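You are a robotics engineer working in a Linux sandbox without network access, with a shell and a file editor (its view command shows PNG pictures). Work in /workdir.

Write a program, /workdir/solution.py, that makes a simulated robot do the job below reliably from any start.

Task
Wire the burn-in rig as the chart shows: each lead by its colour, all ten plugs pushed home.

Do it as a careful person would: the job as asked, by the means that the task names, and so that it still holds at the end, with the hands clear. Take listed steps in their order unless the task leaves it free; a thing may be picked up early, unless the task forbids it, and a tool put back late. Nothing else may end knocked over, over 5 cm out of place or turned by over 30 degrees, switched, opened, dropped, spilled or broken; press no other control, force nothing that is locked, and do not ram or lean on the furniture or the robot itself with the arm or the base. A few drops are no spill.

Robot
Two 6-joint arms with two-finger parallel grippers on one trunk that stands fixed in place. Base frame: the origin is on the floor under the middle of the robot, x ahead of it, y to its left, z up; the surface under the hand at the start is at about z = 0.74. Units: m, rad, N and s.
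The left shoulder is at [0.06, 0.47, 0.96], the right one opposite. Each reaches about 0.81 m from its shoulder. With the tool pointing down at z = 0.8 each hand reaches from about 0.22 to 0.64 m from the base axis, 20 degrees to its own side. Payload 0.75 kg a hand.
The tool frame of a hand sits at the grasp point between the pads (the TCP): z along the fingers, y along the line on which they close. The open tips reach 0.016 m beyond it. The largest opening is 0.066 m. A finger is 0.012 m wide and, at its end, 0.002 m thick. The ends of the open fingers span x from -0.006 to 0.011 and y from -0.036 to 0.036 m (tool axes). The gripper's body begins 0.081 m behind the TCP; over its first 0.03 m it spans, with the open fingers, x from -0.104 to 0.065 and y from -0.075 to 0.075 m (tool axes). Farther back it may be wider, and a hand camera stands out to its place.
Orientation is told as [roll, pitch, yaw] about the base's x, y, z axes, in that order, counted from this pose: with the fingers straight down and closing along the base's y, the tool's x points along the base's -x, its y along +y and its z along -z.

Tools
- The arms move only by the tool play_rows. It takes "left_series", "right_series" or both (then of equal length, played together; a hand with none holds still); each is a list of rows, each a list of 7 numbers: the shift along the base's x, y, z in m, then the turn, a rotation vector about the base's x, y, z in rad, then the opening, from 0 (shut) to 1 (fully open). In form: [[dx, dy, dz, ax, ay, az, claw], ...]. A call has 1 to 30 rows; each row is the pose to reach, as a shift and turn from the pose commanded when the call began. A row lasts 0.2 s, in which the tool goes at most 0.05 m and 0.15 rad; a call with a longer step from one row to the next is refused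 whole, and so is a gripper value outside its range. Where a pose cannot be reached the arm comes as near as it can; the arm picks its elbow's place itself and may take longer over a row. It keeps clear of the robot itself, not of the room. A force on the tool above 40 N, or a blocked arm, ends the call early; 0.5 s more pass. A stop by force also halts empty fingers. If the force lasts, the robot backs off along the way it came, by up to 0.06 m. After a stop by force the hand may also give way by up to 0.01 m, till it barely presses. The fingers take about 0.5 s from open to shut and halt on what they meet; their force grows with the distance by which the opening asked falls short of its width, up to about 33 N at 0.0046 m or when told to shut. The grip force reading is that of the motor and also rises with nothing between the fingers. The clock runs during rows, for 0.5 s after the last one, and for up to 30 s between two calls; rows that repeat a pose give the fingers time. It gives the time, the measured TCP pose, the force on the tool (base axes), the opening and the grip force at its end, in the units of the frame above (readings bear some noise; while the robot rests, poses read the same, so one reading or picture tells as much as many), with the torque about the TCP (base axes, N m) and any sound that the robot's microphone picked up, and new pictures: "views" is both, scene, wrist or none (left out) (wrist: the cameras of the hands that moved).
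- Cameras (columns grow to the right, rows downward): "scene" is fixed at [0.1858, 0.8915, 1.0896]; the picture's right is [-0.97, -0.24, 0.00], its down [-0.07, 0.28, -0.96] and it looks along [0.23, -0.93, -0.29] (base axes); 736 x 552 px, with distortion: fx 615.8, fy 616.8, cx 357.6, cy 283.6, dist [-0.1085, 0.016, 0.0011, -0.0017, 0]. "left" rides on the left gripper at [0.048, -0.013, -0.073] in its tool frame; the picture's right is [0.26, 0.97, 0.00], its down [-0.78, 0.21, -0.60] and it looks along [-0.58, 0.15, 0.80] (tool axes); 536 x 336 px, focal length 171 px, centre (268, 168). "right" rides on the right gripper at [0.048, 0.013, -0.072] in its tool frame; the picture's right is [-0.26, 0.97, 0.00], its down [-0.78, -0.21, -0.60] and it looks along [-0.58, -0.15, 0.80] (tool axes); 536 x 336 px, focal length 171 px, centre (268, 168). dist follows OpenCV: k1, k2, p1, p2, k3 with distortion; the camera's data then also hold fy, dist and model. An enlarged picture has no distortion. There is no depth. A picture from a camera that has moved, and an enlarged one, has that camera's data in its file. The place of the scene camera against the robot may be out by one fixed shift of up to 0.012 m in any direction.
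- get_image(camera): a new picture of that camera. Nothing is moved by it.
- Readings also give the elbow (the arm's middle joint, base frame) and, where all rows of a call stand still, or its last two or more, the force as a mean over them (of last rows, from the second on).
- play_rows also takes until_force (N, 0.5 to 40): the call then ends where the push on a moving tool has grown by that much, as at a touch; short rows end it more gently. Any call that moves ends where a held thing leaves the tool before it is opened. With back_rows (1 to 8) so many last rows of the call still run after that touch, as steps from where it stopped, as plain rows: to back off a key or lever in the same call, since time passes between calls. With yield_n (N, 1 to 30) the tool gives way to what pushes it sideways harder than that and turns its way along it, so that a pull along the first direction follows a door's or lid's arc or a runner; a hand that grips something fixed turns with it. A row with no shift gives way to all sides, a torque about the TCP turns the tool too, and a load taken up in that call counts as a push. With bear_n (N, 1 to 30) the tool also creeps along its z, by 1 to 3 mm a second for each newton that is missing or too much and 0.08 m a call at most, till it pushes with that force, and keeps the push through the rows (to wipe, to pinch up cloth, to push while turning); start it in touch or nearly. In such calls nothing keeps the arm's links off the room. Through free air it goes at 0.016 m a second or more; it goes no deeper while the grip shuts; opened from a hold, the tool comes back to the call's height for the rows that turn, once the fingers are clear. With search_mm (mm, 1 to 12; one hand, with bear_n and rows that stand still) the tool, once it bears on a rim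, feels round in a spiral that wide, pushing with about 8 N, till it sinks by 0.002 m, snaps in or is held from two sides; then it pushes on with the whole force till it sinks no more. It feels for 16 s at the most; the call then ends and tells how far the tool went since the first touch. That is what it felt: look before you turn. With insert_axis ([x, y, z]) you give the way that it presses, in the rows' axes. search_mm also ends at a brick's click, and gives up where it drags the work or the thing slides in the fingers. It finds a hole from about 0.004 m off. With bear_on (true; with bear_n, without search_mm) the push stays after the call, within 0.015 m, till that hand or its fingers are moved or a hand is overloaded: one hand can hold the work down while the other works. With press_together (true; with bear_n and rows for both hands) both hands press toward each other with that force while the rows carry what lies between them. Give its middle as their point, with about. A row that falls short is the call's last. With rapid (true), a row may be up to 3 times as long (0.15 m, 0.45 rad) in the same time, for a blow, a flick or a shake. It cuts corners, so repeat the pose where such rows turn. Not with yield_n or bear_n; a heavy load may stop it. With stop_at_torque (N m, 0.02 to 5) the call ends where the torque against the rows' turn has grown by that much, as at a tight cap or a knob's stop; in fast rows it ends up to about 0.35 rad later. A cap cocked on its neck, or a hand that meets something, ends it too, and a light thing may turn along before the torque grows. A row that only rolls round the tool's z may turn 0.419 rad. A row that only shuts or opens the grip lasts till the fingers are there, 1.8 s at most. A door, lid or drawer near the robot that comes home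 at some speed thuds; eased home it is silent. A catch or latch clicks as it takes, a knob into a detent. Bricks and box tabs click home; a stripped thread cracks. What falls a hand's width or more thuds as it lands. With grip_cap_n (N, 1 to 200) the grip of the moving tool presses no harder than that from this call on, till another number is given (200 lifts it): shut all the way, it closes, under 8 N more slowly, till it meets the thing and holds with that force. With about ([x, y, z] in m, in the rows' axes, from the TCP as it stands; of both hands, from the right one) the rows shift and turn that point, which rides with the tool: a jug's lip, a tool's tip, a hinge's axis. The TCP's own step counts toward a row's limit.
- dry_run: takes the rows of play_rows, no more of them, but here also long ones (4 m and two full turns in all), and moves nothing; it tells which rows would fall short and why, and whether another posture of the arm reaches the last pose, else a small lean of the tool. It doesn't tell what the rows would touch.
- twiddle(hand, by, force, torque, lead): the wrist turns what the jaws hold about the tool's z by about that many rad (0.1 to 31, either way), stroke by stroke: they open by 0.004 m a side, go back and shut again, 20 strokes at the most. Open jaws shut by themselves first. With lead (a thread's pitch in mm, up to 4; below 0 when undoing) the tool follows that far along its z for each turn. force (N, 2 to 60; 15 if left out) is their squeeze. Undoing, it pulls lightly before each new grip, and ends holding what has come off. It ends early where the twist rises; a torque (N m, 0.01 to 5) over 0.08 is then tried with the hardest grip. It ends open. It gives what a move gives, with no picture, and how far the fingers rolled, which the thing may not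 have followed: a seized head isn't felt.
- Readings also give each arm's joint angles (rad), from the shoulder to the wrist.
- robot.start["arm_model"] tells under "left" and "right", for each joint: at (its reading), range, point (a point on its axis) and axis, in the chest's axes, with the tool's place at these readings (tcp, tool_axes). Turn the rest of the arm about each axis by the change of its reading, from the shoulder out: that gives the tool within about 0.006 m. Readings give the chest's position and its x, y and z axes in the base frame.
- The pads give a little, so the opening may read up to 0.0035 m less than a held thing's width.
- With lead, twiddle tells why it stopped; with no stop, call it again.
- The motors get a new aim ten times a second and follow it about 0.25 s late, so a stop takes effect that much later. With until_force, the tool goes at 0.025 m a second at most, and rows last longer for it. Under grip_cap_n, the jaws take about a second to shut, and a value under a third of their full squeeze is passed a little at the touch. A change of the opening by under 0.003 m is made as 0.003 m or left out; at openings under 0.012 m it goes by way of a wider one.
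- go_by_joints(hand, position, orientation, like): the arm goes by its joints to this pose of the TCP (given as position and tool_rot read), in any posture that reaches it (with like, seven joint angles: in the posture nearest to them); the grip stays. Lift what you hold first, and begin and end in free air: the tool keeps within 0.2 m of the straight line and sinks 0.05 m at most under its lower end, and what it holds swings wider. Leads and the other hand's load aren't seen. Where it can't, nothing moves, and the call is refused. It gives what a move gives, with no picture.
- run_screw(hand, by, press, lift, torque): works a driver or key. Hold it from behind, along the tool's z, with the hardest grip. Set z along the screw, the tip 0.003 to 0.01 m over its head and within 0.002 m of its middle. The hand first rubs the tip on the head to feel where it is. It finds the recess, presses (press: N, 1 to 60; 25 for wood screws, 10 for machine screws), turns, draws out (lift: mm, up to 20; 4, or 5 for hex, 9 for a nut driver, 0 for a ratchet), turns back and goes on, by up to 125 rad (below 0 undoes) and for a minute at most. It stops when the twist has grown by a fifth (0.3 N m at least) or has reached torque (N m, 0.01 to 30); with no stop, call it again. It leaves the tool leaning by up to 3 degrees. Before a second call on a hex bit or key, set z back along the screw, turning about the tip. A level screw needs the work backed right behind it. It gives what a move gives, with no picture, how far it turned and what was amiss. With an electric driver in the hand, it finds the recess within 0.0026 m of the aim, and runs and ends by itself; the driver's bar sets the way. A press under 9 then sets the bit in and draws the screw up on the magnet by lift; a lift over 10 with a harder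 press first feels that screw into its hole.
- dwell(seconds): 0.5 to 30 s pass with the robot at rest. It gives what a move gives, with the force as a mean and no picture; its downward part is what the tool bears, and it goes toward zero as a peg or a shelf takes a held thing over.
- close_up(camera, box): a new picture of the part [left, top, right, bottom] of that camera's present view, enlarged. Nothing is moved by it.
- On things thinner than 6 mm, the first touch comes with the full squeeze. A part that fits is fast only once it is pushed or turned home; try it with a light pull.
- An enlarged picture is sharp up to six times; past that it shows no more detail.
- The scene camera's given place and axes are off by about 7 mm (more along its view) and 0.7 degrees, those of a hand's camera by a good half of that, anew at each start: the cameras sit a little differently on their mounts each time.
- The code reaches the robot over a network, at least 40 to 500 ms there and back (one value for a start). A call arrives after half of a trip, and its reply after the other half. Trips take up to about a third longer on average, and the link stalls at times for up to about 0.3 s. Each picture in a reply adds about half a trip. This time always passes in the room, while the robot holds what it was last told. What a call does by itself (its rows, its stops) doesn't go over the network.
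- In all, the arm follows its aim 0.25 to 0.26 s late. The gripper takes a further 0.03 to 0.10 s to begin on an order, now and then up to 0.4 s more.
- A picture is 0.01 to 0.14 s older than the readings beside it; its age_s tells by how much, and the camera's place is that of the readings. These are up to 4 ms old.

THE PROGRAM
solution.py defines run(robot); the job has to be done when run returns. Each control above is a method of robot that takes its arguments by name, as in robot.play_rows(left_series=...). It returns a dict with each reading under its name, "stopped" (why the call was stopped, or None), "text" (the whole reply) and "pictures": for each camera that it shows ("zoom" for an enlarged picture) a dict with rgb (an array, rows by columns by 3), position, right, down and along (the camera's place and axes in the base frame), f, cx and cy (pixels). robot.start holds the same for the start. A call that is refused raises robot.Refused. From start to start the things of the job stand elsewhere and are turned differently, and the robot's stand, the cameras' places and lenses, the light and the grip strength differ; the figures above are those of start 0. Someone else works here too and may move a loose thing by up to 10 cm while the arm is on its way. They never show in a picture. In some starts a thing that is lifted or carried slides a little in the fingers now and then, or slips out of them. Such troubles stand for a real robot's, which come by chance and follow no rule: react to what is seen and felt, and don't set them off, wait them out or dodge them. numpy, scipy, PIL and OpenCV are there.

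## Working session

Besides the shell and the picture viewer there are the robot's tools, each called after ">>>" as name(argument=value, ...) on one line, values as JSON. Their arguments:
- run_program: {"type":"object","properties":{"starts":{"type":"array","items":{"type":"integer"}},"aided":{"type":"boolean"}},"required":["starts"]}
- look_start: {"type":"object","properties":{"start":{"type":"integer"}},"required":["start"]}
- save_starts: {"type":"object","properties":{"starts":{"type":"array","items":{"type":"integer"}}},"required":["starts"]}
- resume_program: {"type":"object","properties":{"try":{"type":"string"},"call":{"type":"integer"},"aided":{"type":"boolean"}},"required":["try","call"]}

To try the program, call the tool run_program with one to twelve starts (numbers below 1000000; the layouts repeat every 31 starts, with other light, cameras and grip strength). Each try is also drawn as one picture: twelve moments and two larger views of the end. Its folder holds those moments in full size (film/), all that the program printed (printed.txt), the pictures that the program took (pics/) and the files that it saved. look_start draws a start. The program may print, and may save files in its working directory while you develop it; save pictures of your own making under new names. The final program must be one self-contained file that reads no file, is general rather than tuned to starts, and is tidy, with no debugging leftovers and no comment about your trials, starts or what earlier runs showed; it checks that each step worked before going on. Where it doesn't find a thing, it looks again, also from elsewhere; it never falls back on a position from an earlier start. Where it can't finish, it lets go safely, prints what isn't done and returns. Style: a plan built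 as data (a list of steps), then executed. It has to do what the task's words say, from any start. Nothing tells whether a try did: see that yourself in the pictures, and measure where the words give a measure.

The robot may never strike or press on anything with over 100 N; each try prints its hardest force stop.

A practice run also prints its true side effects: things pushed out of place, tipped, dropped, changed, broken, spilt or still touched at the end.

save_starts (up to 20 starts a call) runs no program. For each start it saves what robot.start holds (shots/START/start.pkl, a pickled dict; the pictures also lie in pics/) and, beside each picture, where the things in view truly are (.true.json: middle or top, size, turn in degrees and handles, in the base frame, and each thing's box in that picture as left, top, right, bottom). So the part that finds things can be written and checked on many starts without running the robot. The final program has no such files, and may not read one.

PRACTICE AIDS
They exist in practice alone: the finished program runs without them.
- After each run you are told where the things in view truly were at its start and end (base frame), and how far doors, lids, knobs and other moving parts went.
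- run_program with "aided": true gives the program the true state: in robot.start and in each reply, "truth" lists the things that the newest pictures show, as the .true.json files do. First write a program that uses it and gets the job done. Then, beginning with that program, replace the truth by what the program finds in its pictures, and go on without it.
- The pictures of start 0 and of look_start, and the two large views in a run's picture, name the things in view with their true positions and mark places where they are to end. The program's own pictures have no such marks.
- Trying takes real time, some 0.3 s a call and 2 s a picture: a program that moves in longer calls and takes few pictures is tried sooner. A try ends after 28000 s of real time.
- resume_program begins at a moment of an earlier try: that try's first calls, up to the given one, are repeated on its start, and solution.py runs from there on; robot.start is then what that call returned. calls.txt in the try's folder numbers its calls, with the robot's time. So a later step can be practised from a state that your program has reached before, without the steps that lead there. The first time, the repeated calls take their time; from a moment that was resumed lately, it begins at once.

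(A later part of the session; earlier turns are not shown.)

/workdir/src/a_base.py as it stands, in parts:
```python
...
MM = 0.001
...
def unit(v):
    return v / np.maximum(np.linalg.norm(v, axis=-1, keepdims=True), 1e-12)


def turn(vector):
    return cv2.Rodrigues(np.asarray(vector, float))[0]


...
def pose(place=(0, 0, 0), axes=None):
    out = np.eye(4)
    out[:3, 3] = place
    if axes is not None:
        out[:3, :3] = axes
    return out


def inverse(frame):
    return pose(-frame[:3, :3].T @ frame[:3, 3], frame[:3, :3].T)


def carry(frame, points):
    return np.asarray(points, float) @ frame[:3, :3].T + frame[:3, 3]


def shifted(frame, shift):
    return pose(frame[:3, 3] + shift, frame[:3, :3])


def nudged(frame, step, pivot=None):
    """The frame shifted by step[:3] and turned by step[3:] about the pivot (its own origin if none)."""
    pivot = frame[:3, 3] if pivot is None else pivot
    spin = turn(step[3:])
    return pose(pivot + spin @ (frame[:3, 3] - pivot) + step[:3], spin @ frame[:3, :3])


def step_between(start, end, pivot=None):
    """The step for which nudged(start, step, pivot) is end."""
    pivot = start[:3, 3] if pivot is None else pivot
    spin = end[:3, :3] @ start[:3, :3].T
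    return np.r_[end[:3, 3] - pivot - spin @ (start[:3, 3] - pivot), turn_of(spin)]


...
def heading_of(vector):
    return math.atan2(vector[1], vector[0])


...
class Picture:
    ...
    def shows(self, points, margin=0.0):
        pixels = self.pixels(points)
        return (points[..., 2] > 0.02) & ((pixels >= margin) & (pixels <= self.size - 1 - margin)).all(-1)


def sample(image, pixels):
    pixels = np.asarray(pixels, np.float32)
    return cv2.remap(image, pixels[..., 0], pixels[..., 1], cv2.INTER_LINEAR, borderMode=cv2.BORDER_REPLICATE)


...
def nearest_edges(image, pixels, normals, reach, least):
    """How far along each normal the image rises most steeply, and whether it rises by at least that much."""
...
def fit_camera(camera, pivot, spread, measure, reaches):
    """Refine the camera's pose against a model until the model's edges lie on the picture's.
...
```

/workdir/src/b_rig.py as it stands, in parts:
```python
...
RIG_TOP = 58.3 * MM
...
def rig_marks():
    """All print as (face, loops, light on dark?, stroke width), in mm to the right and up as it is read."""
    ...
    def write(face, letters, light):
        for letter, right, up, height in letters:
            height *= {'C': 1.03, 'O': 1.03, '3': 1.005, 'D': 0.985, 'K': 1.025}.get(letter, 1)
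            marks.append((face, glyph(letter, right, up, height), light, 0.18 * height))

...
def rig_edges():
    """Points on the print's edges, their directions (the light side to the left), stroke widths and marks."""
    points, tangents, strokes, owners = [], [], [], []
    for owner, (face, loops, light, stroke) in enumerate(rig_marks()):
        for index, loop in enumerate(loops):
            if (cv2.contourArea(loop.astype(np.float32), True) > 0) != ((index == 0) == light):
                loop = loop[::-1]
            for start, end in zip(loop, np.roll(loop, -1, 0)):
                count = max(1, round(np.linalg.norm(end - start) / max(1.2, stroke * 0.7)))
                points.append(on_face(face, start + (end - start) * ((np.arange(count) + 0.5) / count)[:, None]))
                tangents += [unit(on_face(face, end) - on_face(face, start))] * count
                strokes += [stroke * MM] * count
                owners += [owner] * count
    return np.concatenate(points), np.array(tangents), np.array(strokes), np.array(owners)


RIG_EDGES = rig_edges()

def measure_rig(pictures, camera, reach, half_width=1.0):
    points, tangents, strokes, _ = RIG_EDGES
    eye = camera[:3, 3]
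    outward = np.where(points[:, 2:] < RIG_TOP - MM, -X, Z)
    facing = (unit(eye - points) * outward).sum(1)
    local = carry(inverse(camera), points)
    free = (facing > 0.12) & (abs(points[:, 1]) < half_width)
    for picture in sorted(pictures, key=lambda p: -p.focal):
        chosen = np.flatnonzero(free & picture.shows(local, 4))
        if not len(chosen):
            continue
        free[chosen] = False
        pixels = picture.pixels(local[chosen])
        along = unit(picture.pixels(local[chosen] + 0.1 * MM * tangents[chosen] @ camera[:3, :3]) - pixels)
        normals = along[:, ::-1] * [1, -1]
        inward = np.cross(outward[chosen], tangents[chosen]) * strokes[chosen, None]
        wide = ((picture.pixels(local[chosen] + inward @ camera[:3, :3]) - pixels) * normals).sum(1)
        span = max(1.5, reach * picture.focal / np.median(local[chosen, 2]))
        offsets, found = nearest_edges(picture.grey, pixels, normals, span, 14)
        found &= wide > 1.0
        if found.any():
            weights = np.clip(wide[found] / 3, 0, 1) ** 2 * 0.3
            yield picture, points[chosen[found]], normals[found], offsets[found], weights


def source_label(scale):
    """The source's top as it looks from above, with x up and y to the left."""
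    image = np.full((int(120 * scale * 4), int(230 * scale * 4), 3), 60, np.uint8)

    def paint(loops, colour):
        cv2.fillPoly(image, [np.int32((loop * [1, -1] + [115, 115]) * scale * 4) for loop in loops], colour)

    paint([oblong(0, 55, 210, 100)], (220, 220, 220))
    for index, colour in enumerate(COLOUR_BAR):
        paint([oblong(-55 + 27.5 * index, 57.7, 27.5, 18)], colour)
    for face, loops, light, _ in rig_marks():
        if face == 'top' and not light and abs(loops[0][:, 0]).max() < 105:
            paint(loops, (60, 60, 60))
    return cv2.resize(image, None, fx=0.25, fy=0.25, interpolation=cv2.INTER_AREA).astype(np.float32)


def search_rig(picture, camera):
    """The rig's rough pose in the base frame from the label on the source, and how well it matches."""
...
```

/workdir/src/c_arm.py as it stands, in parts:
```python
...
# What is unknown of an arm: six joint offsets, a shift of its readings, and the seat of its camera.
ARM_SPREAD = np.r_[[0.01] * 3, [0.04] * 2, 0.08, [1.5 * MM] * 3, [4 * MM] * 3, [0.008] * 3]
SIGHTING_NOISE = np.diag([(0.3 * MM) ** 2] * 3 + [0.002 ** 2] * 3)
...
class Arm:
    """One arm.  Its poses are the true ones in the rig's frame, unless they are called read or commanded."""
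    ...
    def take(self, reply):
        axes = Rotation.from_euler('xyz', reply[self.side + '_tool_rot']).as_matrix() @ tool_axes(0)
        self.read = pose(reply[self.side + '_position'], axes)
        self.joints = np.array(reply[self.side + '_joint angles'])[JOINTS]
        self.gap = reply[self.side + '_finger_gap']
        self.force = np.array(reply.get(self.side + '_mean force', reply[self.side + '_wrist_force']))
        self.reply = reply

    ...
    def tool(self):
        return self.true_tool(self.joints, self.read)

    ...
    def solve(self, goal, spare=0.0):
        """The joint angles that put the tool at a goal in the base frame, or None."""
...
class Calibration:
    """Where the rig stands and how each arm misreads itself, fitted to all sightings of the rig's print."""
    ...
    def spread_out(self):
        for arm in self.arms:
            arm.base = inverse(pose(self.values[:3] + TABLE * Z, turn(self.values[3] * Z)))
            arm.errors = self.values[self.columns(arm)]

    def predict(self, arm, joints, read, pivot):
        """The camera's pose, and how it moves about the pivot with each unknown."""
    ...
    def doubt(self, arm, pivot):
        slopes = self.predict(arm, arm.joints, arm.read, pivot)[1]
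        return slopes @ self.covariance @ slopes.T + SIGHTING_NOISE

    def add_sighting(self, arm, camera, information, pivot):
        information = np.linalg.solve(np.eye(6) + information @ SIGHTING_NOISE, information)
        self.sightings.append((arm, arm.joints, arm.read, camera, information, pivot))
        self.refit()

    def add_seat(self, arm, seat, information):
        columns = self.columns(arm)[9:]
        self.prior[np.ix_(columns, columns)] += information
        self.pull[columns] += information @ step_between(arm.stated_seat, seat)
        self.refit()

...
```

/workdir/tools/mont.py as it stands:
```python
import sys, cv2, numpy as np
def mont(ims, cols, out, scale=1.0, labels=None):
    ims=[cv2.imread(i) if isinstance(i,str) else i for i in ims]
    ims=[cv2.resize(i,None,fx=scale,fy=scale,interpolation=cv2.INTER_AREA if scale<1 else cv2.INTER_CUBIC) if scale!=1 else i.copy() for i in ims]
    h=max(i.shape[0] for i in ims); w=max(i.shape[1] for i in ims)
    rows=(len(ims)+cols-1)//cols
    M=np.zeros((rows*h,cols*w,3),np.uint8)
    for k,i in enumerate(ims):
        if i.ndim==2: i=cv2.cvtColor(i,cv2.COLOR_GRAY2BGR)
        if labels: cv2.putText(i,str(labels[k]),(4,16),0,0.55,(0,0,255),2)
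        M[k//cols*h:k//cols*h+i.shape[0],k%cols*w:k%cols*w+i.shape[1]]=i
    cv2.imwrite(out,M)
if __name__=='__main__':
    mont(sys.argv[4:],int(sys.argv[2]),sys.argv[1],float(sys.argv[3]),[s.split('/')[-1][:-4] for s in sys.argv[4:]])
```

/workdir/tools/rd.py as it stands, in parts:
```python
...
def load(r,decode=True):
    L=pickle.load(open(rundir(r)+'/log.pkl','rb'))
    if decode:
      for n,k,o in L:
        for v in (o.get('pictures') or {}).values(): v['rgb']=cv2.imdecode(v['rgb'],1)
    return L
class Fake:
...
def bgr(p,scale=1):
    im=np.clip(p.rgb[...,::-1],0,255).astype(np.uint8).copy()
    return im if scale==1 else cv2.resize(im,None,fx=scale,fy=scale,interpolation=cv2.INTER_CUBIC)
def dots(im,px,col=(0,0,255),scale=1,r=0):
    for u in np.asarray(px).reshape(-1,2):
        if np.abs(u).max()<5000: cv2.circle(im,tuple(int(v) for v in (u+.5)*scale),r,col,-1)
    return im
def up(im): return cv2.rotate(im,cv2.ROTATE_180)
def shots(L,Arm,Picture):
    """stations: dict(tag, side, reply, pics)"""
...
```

View /workdir/v/a.png

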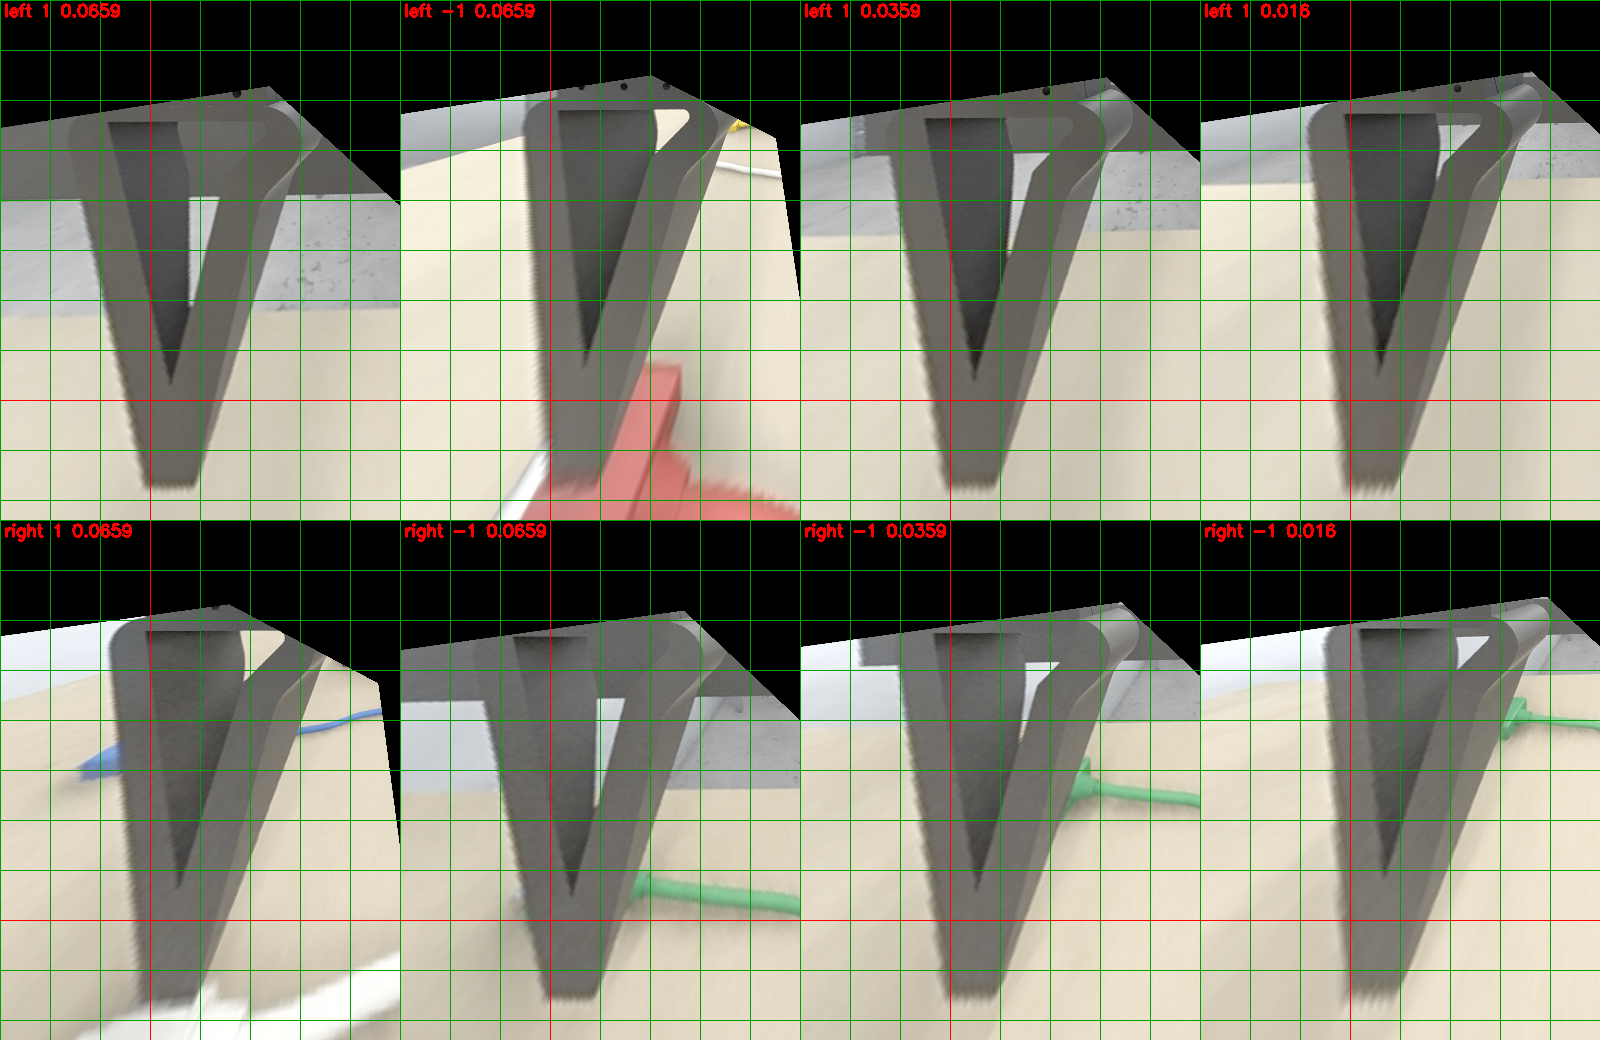

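```bash
cd /workdir; cat > src/d_hand.py <<'E'
from c_arm import *
# ---------------------------------------------------------------- the fingers in the picture

# A finger's outline as its camera sees it: forward edge, tip, rear edge.  Tool axes, y outward from the pad, mm.
FINGER_OUTLINE = np.array([[-10.5, 1.5, -45], [0, 0, 16], [10, 1, 16], [20, 14, -30]])


def finger_edges(gap):
    """Points on both fingers' outlines, their directions, and a point inside the finger for each."""
    points, tangents, cores = [], [], []
    for side in (1, -1):
        corners = (FINGER_OUTLINE * MM + gap / 2 * Y) * [1, side, 1]
        for start, end, count in zip(corners, corners[1:], (24, 6, 24)):
            points.append(start + (end - start) * np.linspace(0.1, 0.9, count)[:, None])
            tangents += [unit(end - start)] * count
            cores += [corners.mean(0)] * count
    return np.concatenate(points), np.array(tangents), np.array(cores)


def finger_lines(picture, seat, gap):
    points, tangents, cores = finger_edges(gap)
    pixels, ahead, inside = (picture.pixels(carry(inverse(seat), p)) for p in (points, points + MM * tangents, cores))
    normals = unit(ahead - pixels)[:, ::-1] * [1, -1]
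    return points, pixels, normals * np.sign((normals * (pixels - inside)).sum(1))[:, None]


def measure_fingers(views, seat, reach):
    for picture, gap in views:
        points, pixels, normals = finger_lines(picture, seat, gap)
        offsets, found = nearest_edges(picture.grey, pixels, normals, max(1.5, reach * picture.focal / 0.08), 25)
        found &= picture.shows(carry(inverse(seat), points), 3)
        yield picture, points[found], normals[found], offsets[found], np.full(found.sum(), 0.3)


def find_seat(views, stated):
    """Where the camera truly sits on the tool, from pictures of the fingers against the table."""
    shifts = np.mgrid[-14:15:2, -14:15:2, -14:15:2].reshape(3, -1).T * MM
    score = np.zeros(len(shifts))
    for picture, gap in views:
        points, _, normals = finger_lines(picture, stated, gap)
        pixels = picture.pixels(carry(inverse(stated), points - shifts[:, None]))
        smooth = cv2.GaussianBlur(picture.grey, (0, 0), 1.5)
        score += np.clip(sample(smooth, pixels + 3 * normals) - sample(smooth, pixels - 3 * normals), 0, 80).sum(1)
    seat = shifted(stated, shifts[np.argmax(score)])
    return fit_camera(seat, seat[:3, 3], np.diag(ARM_SPREAD[9:] ** -2.0),
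                      lambda camera, reach: measure_fingers(views, camera, reach), np.array([2.5, 1.5, 1, 0.7]) * MM)
E
cat > tools/fing.py <<'E'
import sys; sys.path[:0]=['/workdir/tools']
from rd import *
import d_hand
from d_hand import *
from scipy.optimize import least_squares
D=[]
for st in (0,7,30,11,23,8):
    L=load(f'9:{st}'); S=shots(L,Arm,Picture)
    for side in('left','right'):
        a=Arm(Fake(L[0][2]),side); V=[]
        for s in S:
            if s['tag'][0]=='fingers' and s['side']==side: V+=[(p,s['reply'][side+'_finger_gap']) for p in s['pics']]
        D.append(dict(st=st,side=side,V=V,stated=pose([.0483,-.0128*a.sign,-.0725],a.stated_seat[:3,:3])))
    del L,S
F=np.array([[-10.5, 1.5, -45], [0, 0, 16], [10, 1, 16], [20, 14, -30.]])
for d in D: d['seat']=find_seat([v for v in d['V'] if v[0].focal<200],d['stated'])[0]
M0={'left':np.r_[np.array([-2.1,-2.2,3.3])*MM,np.radians([.26,0,0])],'right':np.r_[np.array([-2,-3.3,4.5])*MM,np.radians([-.5,.24,.19])]}
for reach in (2,1.2,0.8,0.6):
    d_hand.FINGER_OUTLINE=F
    for d in D:
        d['obs']=[]
        for pic,gap in d['V']:
            pts,px,nr=finger_lines(pic,d['seat'],gap)
            off,found=nearest_edges(pic.grey,px,nr,max(1.5,reach*MM*pic.focal/.08),25); found&=pic.shows(carry(inverse(d['seat']),pts),3)
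            d['obs'].append((pic,gap,found,px+nr*off[:,None],nr))
    def res(x):
        d_hand.FINGER_OUTLINE=x[:12].reshape(4,3); r=[(x[[2,11]]-[-45,-30])*10,(x[4:5])/0.3,(x[5:6]-16)/0.5]
        for i,d in enumerate(D):
            e=x[12+6*i:18+6*i]*MM; seat=nudged(d['stated'],e); inv=inverse(seat); d['seat']=seat
            r.append(e/ARM_SPREAD[9:])
            if d['st']==0: r.append(step_between(seat,d['stated']@pose(M0[d['side']][:3],turn(M0[d['side']][3:])))/np.r_[[.7*MM]*3,[.003]*3])
            for pic,gap,found,px,nr in d['obs']:
                m=((pic.pixels(carry(inv,finger_edges(gap)[0]))-px)*nr).sum(1)[found]
                r.append(m/(0.4 if pic.focal<200 else 0.8))
        return np.concatenate(r)
    x=np.r_[F.ravel(),np.concatenate([step_between(d['stated'],d['seat'])/MM for d in D])]
    o=least_squares(res,x,loss='cauchy',max_nfev=8); r=res(o.x); F=o.x[:12].reshape(4,3); print(np.median(abs(r)),F.ravel())
print(F)
ims=[]
for i,d in enumerate(D):
    e=o.x[12+6*i:18+6*i]; s2,g,n=find_seat([v for v in d['V'][::4]],d['stated'])
    print(d['st'],d['side'],e,step_between(d['seat'],s2)*1000,n,np.sqrt(np.diag(np.linalg.inv(g)))*1000)
    if i in(0,2,4,5):
      for pic,gap in d['V'][:1]+d['V'][4:]: ims.append(up(dots(bgr(pic),finger_lines(pic,d['seat'],gap)[1],r=1)))
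mont(ims,3,'v/a.png',1)
pickle.dump({(d['st'],d['side']):d['seat'] for d in D},open('v/seats.pkl','wb'))
E
time python3 tools/fing.py
```

```text
0.45857093671674565 [-19.78   5.03 -48.05   1.1   -0.17  14.45  10.54   0.55  16.31  19.31  18.73 -29.98]
0.43147797391118764 [-21.93   5.94 -47.78   1.08  -0.1   14.52  10.78   0.49  16.    18.84  20.81 -30.03]
0.31053511709890014 [-29.28   7.95 -61.54   0.33  -0.21  15.98  10.17   0.27  17.37  18.31  22.82 -30.  ]
0.30034189740438333 [-42.1   11.62 -95.1   -0.74  -0.21  16.14   9.1    0.24  17.63  17.81  23.23 -30.  ]
[[-42.1   11.62 -95.1 ]
 [ -0.74  -0.21  16.14]
 [  9.1    0.24  17.63]
 [ 17.81  23.23 -30.  ]]
0 left [-0.76 -2.45  2.97 -2.06  4.5  -5.38] [ 0.03  0.21  0.16  1.51 -0.64  1.61] 178 [0.19 0.26 0.29 2.31 3.16 2.01]
0 right [ 0.51 -1.43  5.61 -1.37 -6.47  4.02] [-0.03 -0.07  0.06 -0.41  0.51 -0.7 ] 174 [0.18 0.25 0.27 2.23 3.18 2.07]
7 left [-8.13 -0.33  8.51  0.9   2.84 -8.2 ] [-0.1   0.02  0.37 -0.02 -0.07  0.2 ] 158 [0.19 0.25 0.25 2.56 3.24 1.94]
7 right [ 1.64  2.   -1.7  -1.34 -2.88  2.42] [-0.07 -0.18  0.27 -0.76  0.1  -1.57] 170 [0.23 0.27 0.33 2.4  3.37 2.1 ]
30 left [-9.19  0.86  9.64 -4.32 -7.35 -4.86] [-0.1  -0.07  0.11 -0.4   1.09 -0.32] 147 [0.18 0.25 0.25 2.64 3.23 1.99]
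30 right [ 5.43  1.84 -1.88  0.93  1.71  5.35] [-0.01 -0.19  0.2  -0.96  0.1  -1.62] 179 [0.22 0.29 0.32 2.28 3.37 2.26]
11 left [ -5.04  -1.45   8.21  -5.21   3.38 -10.19] [-0.03  0.19  0.09  1.65  0.13  1.78] 167 [0.17 0.23 0.26 2.33 3.03 1.85]
11 right [ 5.87  2.81 -3.65  4.58 -4.39  6.65] [-0.06 -0.28  0.22 -1.82  0.74 -2.22] 172 [0.24 0.3  0.32 2.38 3.47 2.28]
23 left [ -3.27   2.04   5.98 -10.8   -0.17   0.69] [-0.05  0.06  0.    0.72  0.54  0.8 ] 174 [0.18 0.24 0.26 2.28 3.02 1.89]
23 right [-1.71  1.68  2.08  4.25 10.23 -2.79] [ 0.05 -0.09  0.42 -0.62 -2.04 -0.71] 172 [0.19 0.25 0.29 2.3  3.2  2.04]
8 left [  2.07   4.3   -5.57 -10.85  -4.86  -8.29] [-0.09  0.24  0.2   1.86  0.98  1.42] 148 [0.27 0.33 0.33 2.49 3.82 2.62]
8 right [ 3.58  0.77 -7.96 -6.72  2.08  0.01] [ 0.04 -0.09  0.25 -0.27 -0.86 -0.69] 170 [0.25 0.31 0.33 2.39 3.41 2.3 ]
real	0m25.980s
user	0m29.238s
sys	0m0.242s
```

View /workdir/v/a.png

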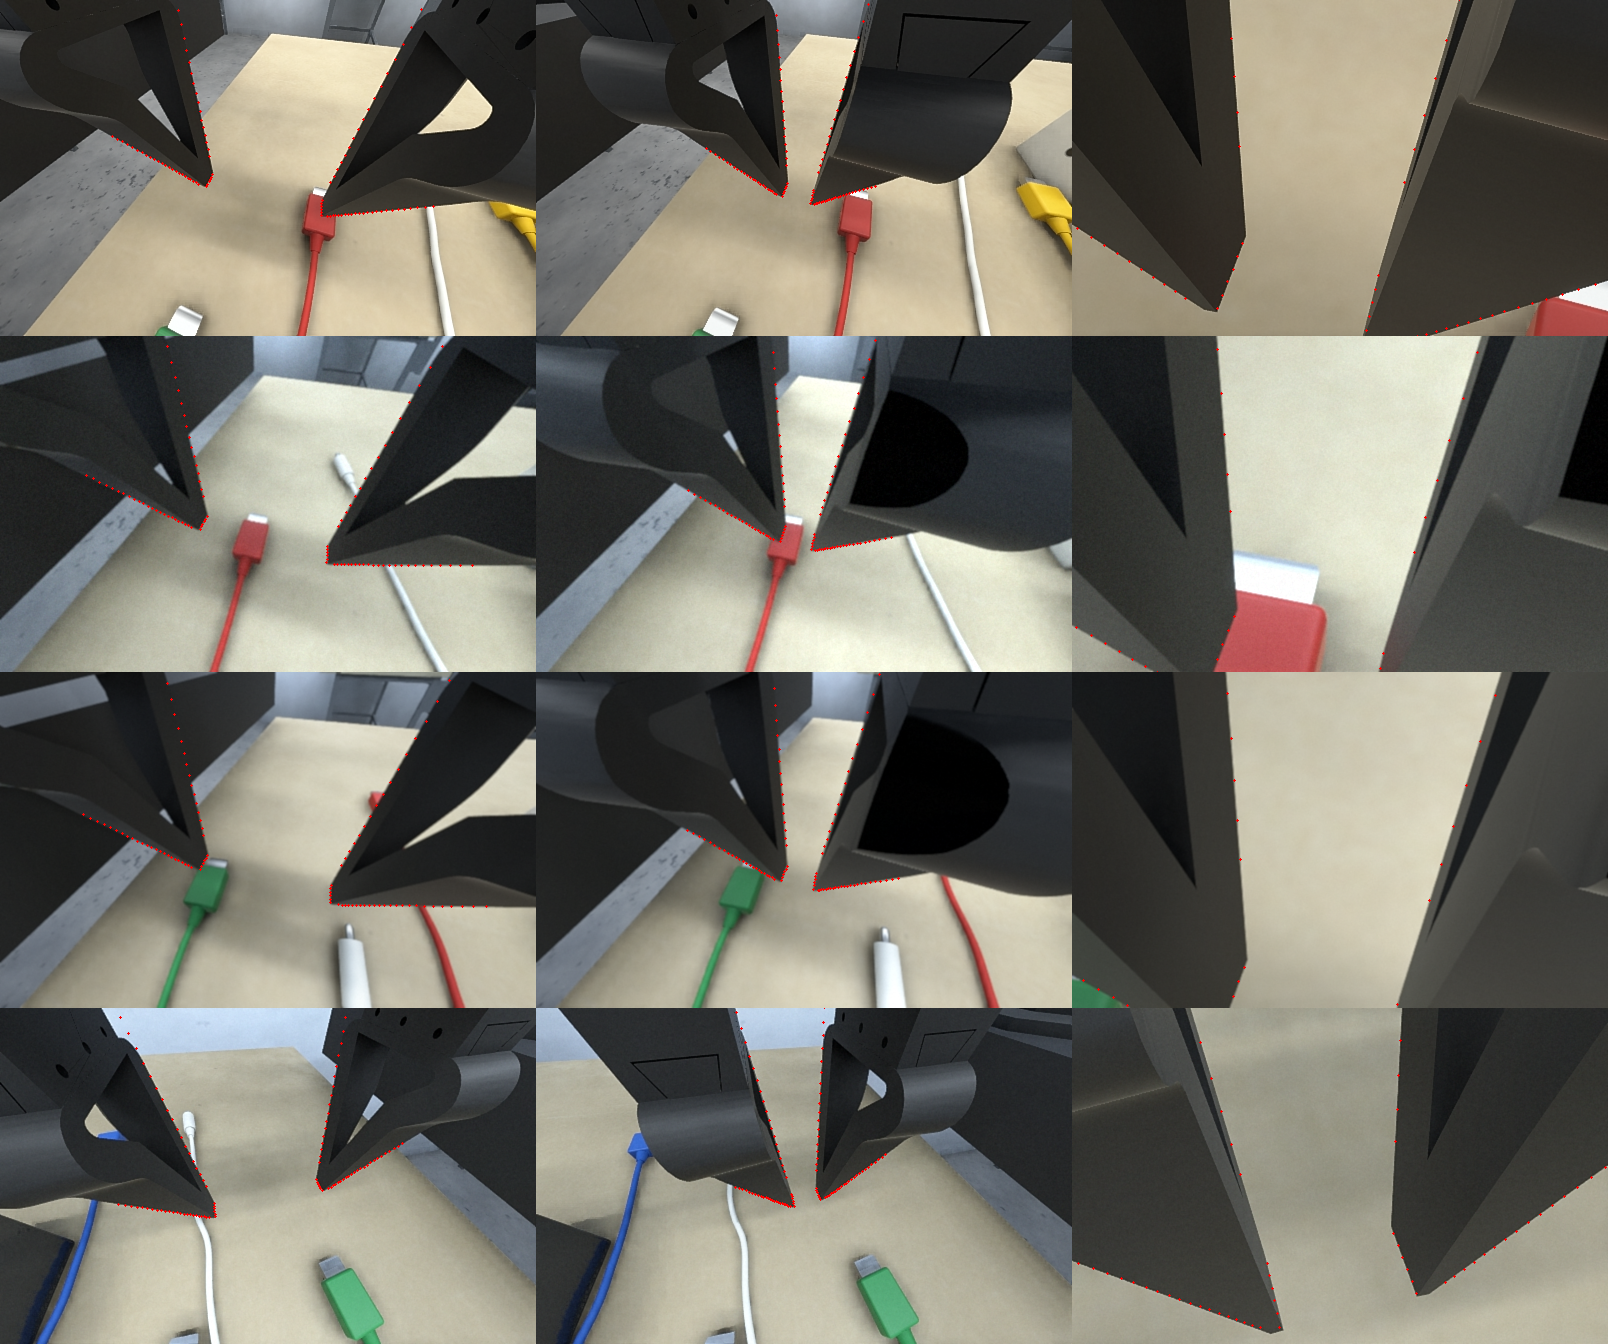

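```bash
cd /workdir; python3 - <<'E'
import re
p='src/d_hand.py'; t=open(p).read()
t=t.replace("[[-10.5, 1.5, -45], [0, 0, 16], [10, 1, 16], [20, 14, -30]]","[[-23.5, 6.3, -45], [-0.7, -0.2, 16], [9.2, 0.25, 17.4], [17.8, 23.2, -30]]")
open(p,'w').write(t)
p='src/c_arm.py'; t=open(p).read()
t=t.replace("[1.5 * MM] * 3, [4 * MM] * 3,","[1.5 * MM] * 3, [6 * MM] * 3,")
open(p,'w').write(t)
p='src/b_rig.py'; t=open(p).read()
a=t.index('def measure_rig'); b=t.index('def source_label')
t=t[:a]+'''def rig_lines(picture, camera, free=True):
    """The print's edge points that a picture shows: their numbers, pixels, normals and stroke widths in pixels."""
    points, tangents, strokes = RIG_EDGES
    outward = np.where(points[:, 2:] < RIG_TOP - MM, -X, Z)
    local = carry(inverse(camera), points)
    chosen = np.flatnonzero(free & ((unit(camera[:3, 3] - points) * outward).sum(1) > 0.12) & picture.shows(local, 4))
    local, tangents = local[chosen], tangents[chosen]
    pixels = picture.pixels(local)
    normals = unit(picture.pixels(local + 0.1 * MM * tangents @ camera[:3, :3]) - pixels)[:, ::-1] * [1, -1]
    inward = np.cross(outward[chosen], tangents) * strokes[chosen, None]
    return chosen, pixels, normals, ((picture.pixels(local + inward @ camera[:3, :3]) - pixels) * normals).sum(1)


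def measure_rig(pictures, camera, reach):
    points = RIG_EDGES[0]
    free = np.ones(len(points), bool)
    for picture in sorted(pictures, key=lambda p: -p.focal):
        chosen, pixels, normals, widths = rig_lines(picture, camera, free)
        if not len(chosen):
            continue
        free[chosen] = False
        span = max(1.5, reach * picture.focal / np.median(carry(inverse(camera), points[chosen])[:, 2]))
        offsets, found = nearest_edges(picture.grey, pixels, normals, span, 14)
        found &= widths > 1.0
        weights = np.clip(widths[found] / 3, 0, 1) ** 2 * 0.3
        yield picture, points[chosen[found]], normals[found], offsets[found], weights


def sight_rig(pictures, camera, pivot, doubt):
    """The camera's pose from the rig's print, the information in it, and the share of the print that agrees."""
    spread, picture = np.linalg.inv(doubt), pictures[-1]
    chosen, _, normals, widths = rig_lines(picture, camera)
    kept = np.flatnonzero(widths > 1.3)
    if len(kept) < 40:
        return camera, np.zeros((6, 6)), 0.0
    kept = kept[::1 + len(kept) // 250]
    points, normals, widths = RIG_EDGES[0][chosen[kept]], normals[kept], widths[kept]

    def agreement(pixels, blur):
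        smooth = cv2.GaussianBlur(picture.grey, (0, 0), blur)
        across = normals * np.minimum(widths / 2, 2 * blur)[:, None]
        return np.clip(sample(smooth, pixels + across) - sample(smooth, pixels - across), -40, 40).mean(1) / 40

    blur = max(0.7, np.median(widths) / 3)
    guesses = likely_poses(picture, camera, pivot, doubt, points, blur, agreement)
    fits = [fit_camera(guess, pivot, spread, lambda c, reach: measure_rig(pictures, c, reach),
                       np.array([3, 2, 1.3, 0.8, 0.5]) * MM) for guess in guesses]
    camera, information, _ = max(fits, key=lambda fit: fit[2])
    share = agreement(picture.pixels(carry(inverse(camera), points))[None], 0.7)[0]
    return camera, information, share


'''+t[b:]
t=t.replace('''    """Points on the print's edges, their directions (the light side to the left), stroke widths and marks."""
    points, tangents, strokes, owners = [], [], [], []
    for owner, (face, loops, light, stroke) in enumerate(rig_marks()):''','''    """Points on the print's edges, their directions (the light side to the left) and stroke widths."""
    points, tangents, strokes = [], [], []
    for face, loops, light, stroke in rig_marks():''').replace("                owners += [owner] * count\n","").replace("np.array(strokes), np.array(owners)","np.array(strokes)")
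open(p,'w').write(t)
open('src/a_base.py','a').write('''

def likely_poses(picture, camera, pivot, doubt, points, grain, agreement, keep=3):
    """Camera poses within the doubt that suit the picture best, tried in steps of about `grain` pixels."""
    pixels = picture.pixels(carry(inverse(camera), points))
    root = np.linalg.cholesky(doubt)
    slopes = np.stack([(picture.pixels(carry(inverse(nudged(camera, 0.01 * step, pivot)), points)) - pixels).ravel()
                       for step in root.T]) / 0.01
    modes, sizes, _ = np.linalg.svd(slopes / math.sqrt(len(points)), full_matrices=False)
    counts = np.minimum(2.5 * sizes[:4] / (1.5 * grain), [15, 15, 3, 1]).round().astype(int)
    grids = [np.linspace(-2.5, 2.5, 2 * count + 1) if count else [0.0] for count in counts]
    trials = np.stack(np.meshgrid(*grids), -1).reshape(-1, 4) @ modes[:, :4].T
    score = agreement(pixels + (trials @ slopes).reshape(len(trials), -1, 2), grain) - 0.004 * (trials ** 2).sum(1)
    return [nudged(camera, root @ trials[index], pivot) for index in np.argsort(-score)[:keep]]
''')
E
cat > tools/cal1.py <<'E'
import sys; sys.path[:0]=['/workdir/tools']
from rd import *
from d_hand import *
import time
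def calibrate(r,verbose=True,useseat=True):
    L=load(r); S=shots(L,Arm,Picture); arms=[Arm(Fake(L[0][2]),s) for s in('left','right')]; cal=Calibration(arms)
    for a in arms:
        V=[(s['pics'][0],s['reply'][a.side+'_finger_gap']) for s in S if s['tag'][0]=='fingers' and s['side']==a.side][::2]
        seat,g,n=find_seat(V,a.stated_seat); a.fs=step_between(a.stated_seat,seat)
        if useseat: cal.add_seat(a,seat,np.linalg.solve(np.eye(6)+g@SIGHTING_NOISE*2,g))
    for s in S:
        a=arms[s['side']=='right']; a.take(s['reply']); t=time.time()
        pivot=a.tool[:3,3]; cam=a.camera
        if s['tag'][0]=='lock':
            rig,score=search_rig(s['pics'][0],inverse(a.base)@a.camera)
            if a.side=='left': cal.values[:4]=[*rig[:2,3],0,heading_of(rig[:3,0])]; cal.spread_out()
            cam=inverse(rig)@inverse(a.base)@a.camera; pivot=np.array([.03,0,RIG_TOP]); doubt=np.diag([.004**2]*2+[.008**2]+[.035**2]*2+[.025**2])
        else: doubt=cal.doubt(a,pivot)
        c,g,share=sight_rig(s['pics'],cam,pivot,doubt)
        if share<=0: c,g,share=sight_rig(s['pics'][:1],cam,pivot,doubt)
        d=step_between(cam,c,pivot)
        if share>0.35: cal.add_sighting(a,c,g,pivot)
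        s['cam']=c;s['share']=share; s['piv']=pivot; s['g']=g
        if verbose: print(s['tag'][:2],f'{share:.2f}',d*1000,np.sqrt(np.diag(doubt))*1000,f'{time.time()-t:.2f}')
    print(r,'rig',cal.values[:3]*1000,np.degrees(cal.values[3:4]))
    for a in arms: print(' dq',np.degrees(a.errors[:6]),'shift',a.errors[6:9]*1000,'seat',a.errors[9:]*1000,'fingers',a.fs*1000)
    R=[]
    for arm,j,read,seen,inf,piv in cal.sightings:
        m=step_between(cal.predict(arm,j,read,piv)[0],seen,piv); R.append(m@inf@m)
    print(' chi2',np.array(R))
    return L,S,arms,cal
if __name__=='__main__':
    for st in sys.argv[1:]: calibrate(st,len(sys.argv)<4)
E
python3 tools/cal1.py 9:30 9:0;  python3 tools/cal1.py 9:7 9:11 9:23 9:8
```

```text
('lock', 'left') 0.99 [ 3.89 -1.04 -2.38  8.49 11.92 40.96] [ 4.  4.  8. 35. 35. 25.] 0.32
('station', 'left') 0.69 [-7.64  0.08 -0.9  -5.2  -5.82 -1.45] [6.9  0.86 0.89 5.25 4.17 3.95] 0.05
('station', 'left') 0.84 [-3.02  0.72 -0.46 -1.5   0.81 -1.39] [1.54 0.5  0.53 2.68 3.08 2.83] 0.04
('station', 'left') 0.94 [-0.77 -1.02 -0.89 -4.1   0.81 -0.7 ] [0.92 0.72 0.67 3.69 5.52 2.99] 0.05
('station', 'left') 0.95 [-0.03 -0.36  0.68  3.83 -0.59  0.71] [0.56 0.51 0.39 2.75 2.66 2.27] 0.04
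('fingers', 'left') 0.00 [-0.  0. -0.  0.  0.  0.] [0.59 0.7  0.47 2.82 2.62 2.31] 0.00
('fingers', 'left') 0.00 [-0.  0. -0.  0.  0.  0.] [0.59 0.7  0.47 2.82 2.62 2.31] 0.00
('fingers', 'left') 0.00 [-0.  0. -0.  0.  0.  0.] [0.59 0.7  0.47 2.82 2.62 2.31] 0.00
('tile', 'left') 0.47 [-0.01  0.19 -0.08  1.87  0.92  0.58] [0.56 0.58 0.41 2.84 2.92 2.61] 0.04
('tile', 'left') 0.95 [-0.66  0.26  0.08  2.05 -0.61 -2.09] [0.67 0.6  0.51 2.5  2.68 2.46] 0.04
('tile', 'left') 0.00 [-0.  0. -0.  0.  0.  0.] [0.74 0.75 0.47 2.3  2.54 2.36] 0.00
('lock', 'right') 0.95 [ 3.53 -1.   -3.15 36.46 39.66 24.22] [ 4.  4.  8. 35. 35. 25.] 0.37
('station', 'right') 0.88 [-2.    0.91 -0.86 -0.32  0.02  4.1 ] [1.06 0.78 0.53 3.18 3.81 3.47] 0.06
('station', 'right') 0.99 [-0.88 -0.29 -1.4  -1.82 -3.71  2.27] [1.17 0.67 0.49 2.42 2.66 2.6 ] 0.05
('station', 'right') 0.97 [-0.26 -0.76  0.08  0.84 -1.89  1.07] [0.81 1.17 0.49 5.02 4.86 3.64] 0.06
('station', 'right') 0.98 [-0.43  0.14 -0.13 -3.54  3.28 -0.55] [0.51 0.49 0.37 2.57 2.54 2.34] 0.05
('fingers', 'right') 0.00 [ 0. -0.  0.  0.  0.  0.] [0.58 0.56 0.47 2.59 2.38 2.26] 0.00
('fingers', 'right') 0.00 [-0. -0. -0.  0.  0.  0.] [0.58 0.56 0.47 2.59 2.39 2.26] 0.00
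('fingers', 'right') 0.00 [-0. -0. -0.  0.  0.  0.] [0.58 0.56 0.47 2.59 2.39 2.26] 0.00
('tile', 'right') 0.86 [ 0.4  -0.31 -0.03 -4.45  3.88  0.53] [0.61 0.58 0.4  2.99 2.53 2.58] 0.05
('tile', 'right') 0.99 [-0.12 -0.39 -0.09 -3.75  1.38  1.03] [0.58 0.52 0.48 2.54 2.43 2.37] 0.04
('tile', 'right') 0.00 [0. 0. 0. 0. 0. 0.] [0.7  0.66 0.46 2.29 2.52 2.29] 0.00
9:30 rig [451.37 -46.88   0.38] [0.23]
 dq [-0.   -0.27  0.65 -0.52  1.4   2.53] shift [-0.05  0.2   0.63] seat [-9.9   1.21 10.17 -3.07 -8.86 -3.96] fingers [-9.86  0.93 10.34 -4.6  -5.94 -4.79]
 dq [-0.13 -0.11  0.02  1.64  1.22  3.83] shift [ 0.05 -0.2  -0.72] seat [ 4.36  0.32 -1.33 -2.32  5.3   2.26] fingers [ 4.69  0.41 -1.19 -0.43  2.35  3.23]
 chi2 [17.9   0.28  1.8   1.5   1.92  0.23  1.61 16.79  4.96  4.03  1.26  2.84  0.96  2.69]
('lock', 'left') 0.92 [-0.05 -0.53  0.38 13.55 -2.72  3.71] [ 4.  4.  8. 35. 35. 25.] 0.42
('station', 'left') 0.92 [-0.46  3.28 -0.37  3.15 -7.67  1.04] [1.59 3.45 0.91 4.79 7.94 5.87] 0.05
('station', 'left') 0.96 [-1.25  0.11 -0.63  2.78 -2.28  0.73] [1.86 0.5  0.53 2.46 2.6  2.63] 0.04
('station', 'left') 0.99 [-0.38 -0.61 -0.67  1.46  0.01 -1.01] [0.86 1.14 0.52 4.71 5.07 3.51] 0.05
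('station', 'left') 0.98 [ 0.19 -0.17 -0.03  2.59  1.06 -0.03] [0.54 0.51 0.36 2.54 2.45 2.29] 0.04
('fingers', 'left') 0.00 [ 0. -0.  0.  0.  0.  0.] [0.57 0.58 0.47 2.54 2.43 2.27] 0.00
('fingers', 'left') 0.00 [-0. -0.  0.  0.  0.  0.] [0.57 0.57 0.46 2.53 2.43 2.27] 0.00
('fingers', 'left') 0.00 [-0.  0. -0.  0.  0.  0.] [0.57 0.57 0.46 2.53 2.43 2.27] 0.00
('tile', 'left') 0.67 [ 0.36  0.17  0.09  3.03  3.11 -0.11] [0.56 0.56 0.4  2.75 2.57 2.53] 0.04
('tile', 'left') 0.65 [-0.51  0.35  0.35  2.41  1.16 -0.11] [0.54 0.52 0.48 2.41 2.42 2.36] 0.04
('tile', 'left') 0.98 [-0.5   0.33 -0.04  1.66  1.15 -0.45] [0.66 0.64 0.46 2.23 2.44 2.29] 0.04
('lock', 'right') 0.96 [ -1.13  -1.7    1.81   2.69 -13.42  12.12] [ 4.  4.  8. 35. 35. 25.] 0.35
('station', 'right') 0.92 [-1.06  0.44 -0.42 -0.37  0.31  0.93] [1.15 1.07 0.84 2.99 3.19 2.85] 0.06
('station', 'right') 0.97 [-0.54 -0.1  -0.04 -0.23 -2.45 -0.24] [1.04 0.45 0.45 2.55 2.6  2.73] 0.05
('station', 'right') 0.87 [-0.36  0.77  0.1   3.75  0.6   1.34] [0.84 0.78 0.53 4.16 4.78 3.27] 0.06
('station', 'right') 0.99 [ 0.06 -0.    0.12 -1.25  1.11 -0.01] [0.56 0.51 0.38 2.56 2.48 2.26] 0.05
('fingers', 'right') 0.00 [0. 0. 0. 0. 0. 0.] [0.59 0.64 0.47 2.7  2.43 2.31] 0.00
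('fingers', 'right') 0.00 [0. 0. 0. 0. 0. 0.] [0.59 0.64 0.47 2.7  2.43 2.31] 0.00
('fingers', 'right') 0.00 [ 0. -0. -0.  0.  0.  0.] [0.59 0.64 0.47 2.7  2.44 2.31] 0.00
('tile', 'right') 0.72 [-0.12 -0.15  0.07 -0.12 -0.54 -1.01] [0.54 0.58 0.45 2.81 2.65 2.57] 0.05
('tile', 'right') 0.95 [-0.07  0.02 -0.    0.13  0.1   0.3 ] [0.61 0.53 0.54 2.41 2.46 2.4 ] 0.04
('tile', 'right') 0.00 [-0. -0.  0.  0.  0.  0.] [0.8  0.69 0.54 2.23 2.49 2.36] 0.00
9:0 rig [510.18  48.53  -0.1 ] [-0.14]
 dq [ 0.24  0.09  0.05 -0.04 -1.16 -3.57] shift [-0.05  0.1  -0.23] seat [-1.76 -2.3   3.14  0.77  4.2  -2.45] fingers [-1.44 -2.36  3.25 -0.62  4.13 -3.55]
 dq [ 0.12  0.13  0.18 -0.73 -0.71  0.21] shift [ 0.05 -0.1   0.25] seat [ 0.01 -3.    6.28 -3.98 -6.94  2.26] fingers [ 0.07 -2.89  6.27 -1.64 -5.12  3.28]
 chi2 [8.88 1.98 0.6  1.04 1.44 1.1  1.66 1.09 1.09 0.34 0.52 0.16 0.32 0.28 0.02]
9:7 rig [456.31  -2.65  -1.26] [-0.58]
 dq [ 1.05  0.62 -0.27 -1.97 -0.94  0.77] shift [-0.73 -0.36  0.12] seat [-8.71 -0.68  8.75  0.38 -2.73 -6.87] fingers [-8.9  -0.5   8.93  0.18  3.21 -8.11]
 dq [-0.68  0.14  0.43  0.42  1.28 -0.38] shift [0.72 0.36 0.19] seat [ 1.34  0.82 -0.6  -3.07 -5.44  0.24] fingers [ 1.42  0.73 -0.81 -2.07 -2.11  0.68]
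 chi2 [6.23 3.75 1.85 4.84 1.7  0.93 1.28 3.45 2.93 1.2  0.53 1.03 0.47 0.16]
9:11 rig [501.54 -49.79   1.62] [0.33]
 dq [-0.97 -0.68  0.23  2.56  2.71  2.37] shift [ 1.07 -0.53 -2.83] seat [-6.19 -1.31  8.61 -1.49  7.19 -6.85] fingers [-5.7  -1.62  8.39 -4.22  4.15 -8.6 ]
 dq [ 1.59  0.49 -0.03 -4.02  0.51 -0.35] shift [-1.07  0.53  2.43] seat [ 6.28  1.39 -3.42  3.72 -6.63  3.55] fingers [ 6.    1.16 -3.02  2.35 -3.17  4.14]
 chi2 [24.34 13.68  4.12  8.55  6.37  9.56  0.91  6.61  1.19  2.55  2.44  2.98  0.61  1.3   1.59]
9:23 rig [510.2   53.72  -0.56] [0.44]
 dq [-0.53  0.31  0.1  -0.09  0.15  2.42] shift [ 0.53 -0.17  0.13] seat [ -3.41   2.2    6.08 -10.03  -5.16   1.44] fingers [ -3.69   2.39   6.05 -10.16   0.95   1.57]
 dq [ 0.74 -0.13  0.44 -0.37 -2.86  1.22] shift [-0.53  0.17  0.01] seat [-3.05  1.51  3.18  3.36  9.53 -3.15] fingers [-2.73  1.67  3.02  3.88  9.05 -3.61]
 chi2 [1.12 3.56 1.77 2.9  1.24 0.42 1.23 2.   5.82 4.06 1.98 0.4  2.4  0.92 0.77]
9:8 rig [457.59   0.33   0.83] [-0.66]
 dq [ 2.21  0.26 -0.26 -5.22 -1.77 -2.08] shift [-1.77 -0.22 -0.08] seat [ 0.96  4.08 -5.31 -8.43 -3.17 -5.06] fingers [ 1.53  4.18 -5.12 -8.91 -3.39 -6.69]
 dq [-2.03 -0.62  0.63  4.88  1.35  0.37] shift [ 1.77  0.22 -0.13] seat [  3.68  -0.03  -6.69 -10.33   2.06  -1.92] fingers [ 4.02 -0.16 -6.8  -6.93  1.75 -1.05]
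 chi2 [15.68  3.46  0.43  5.69  2.7   1.68  8.87 10.55  1.29  5.1   0.5   0.73  0.53  0.11]
```

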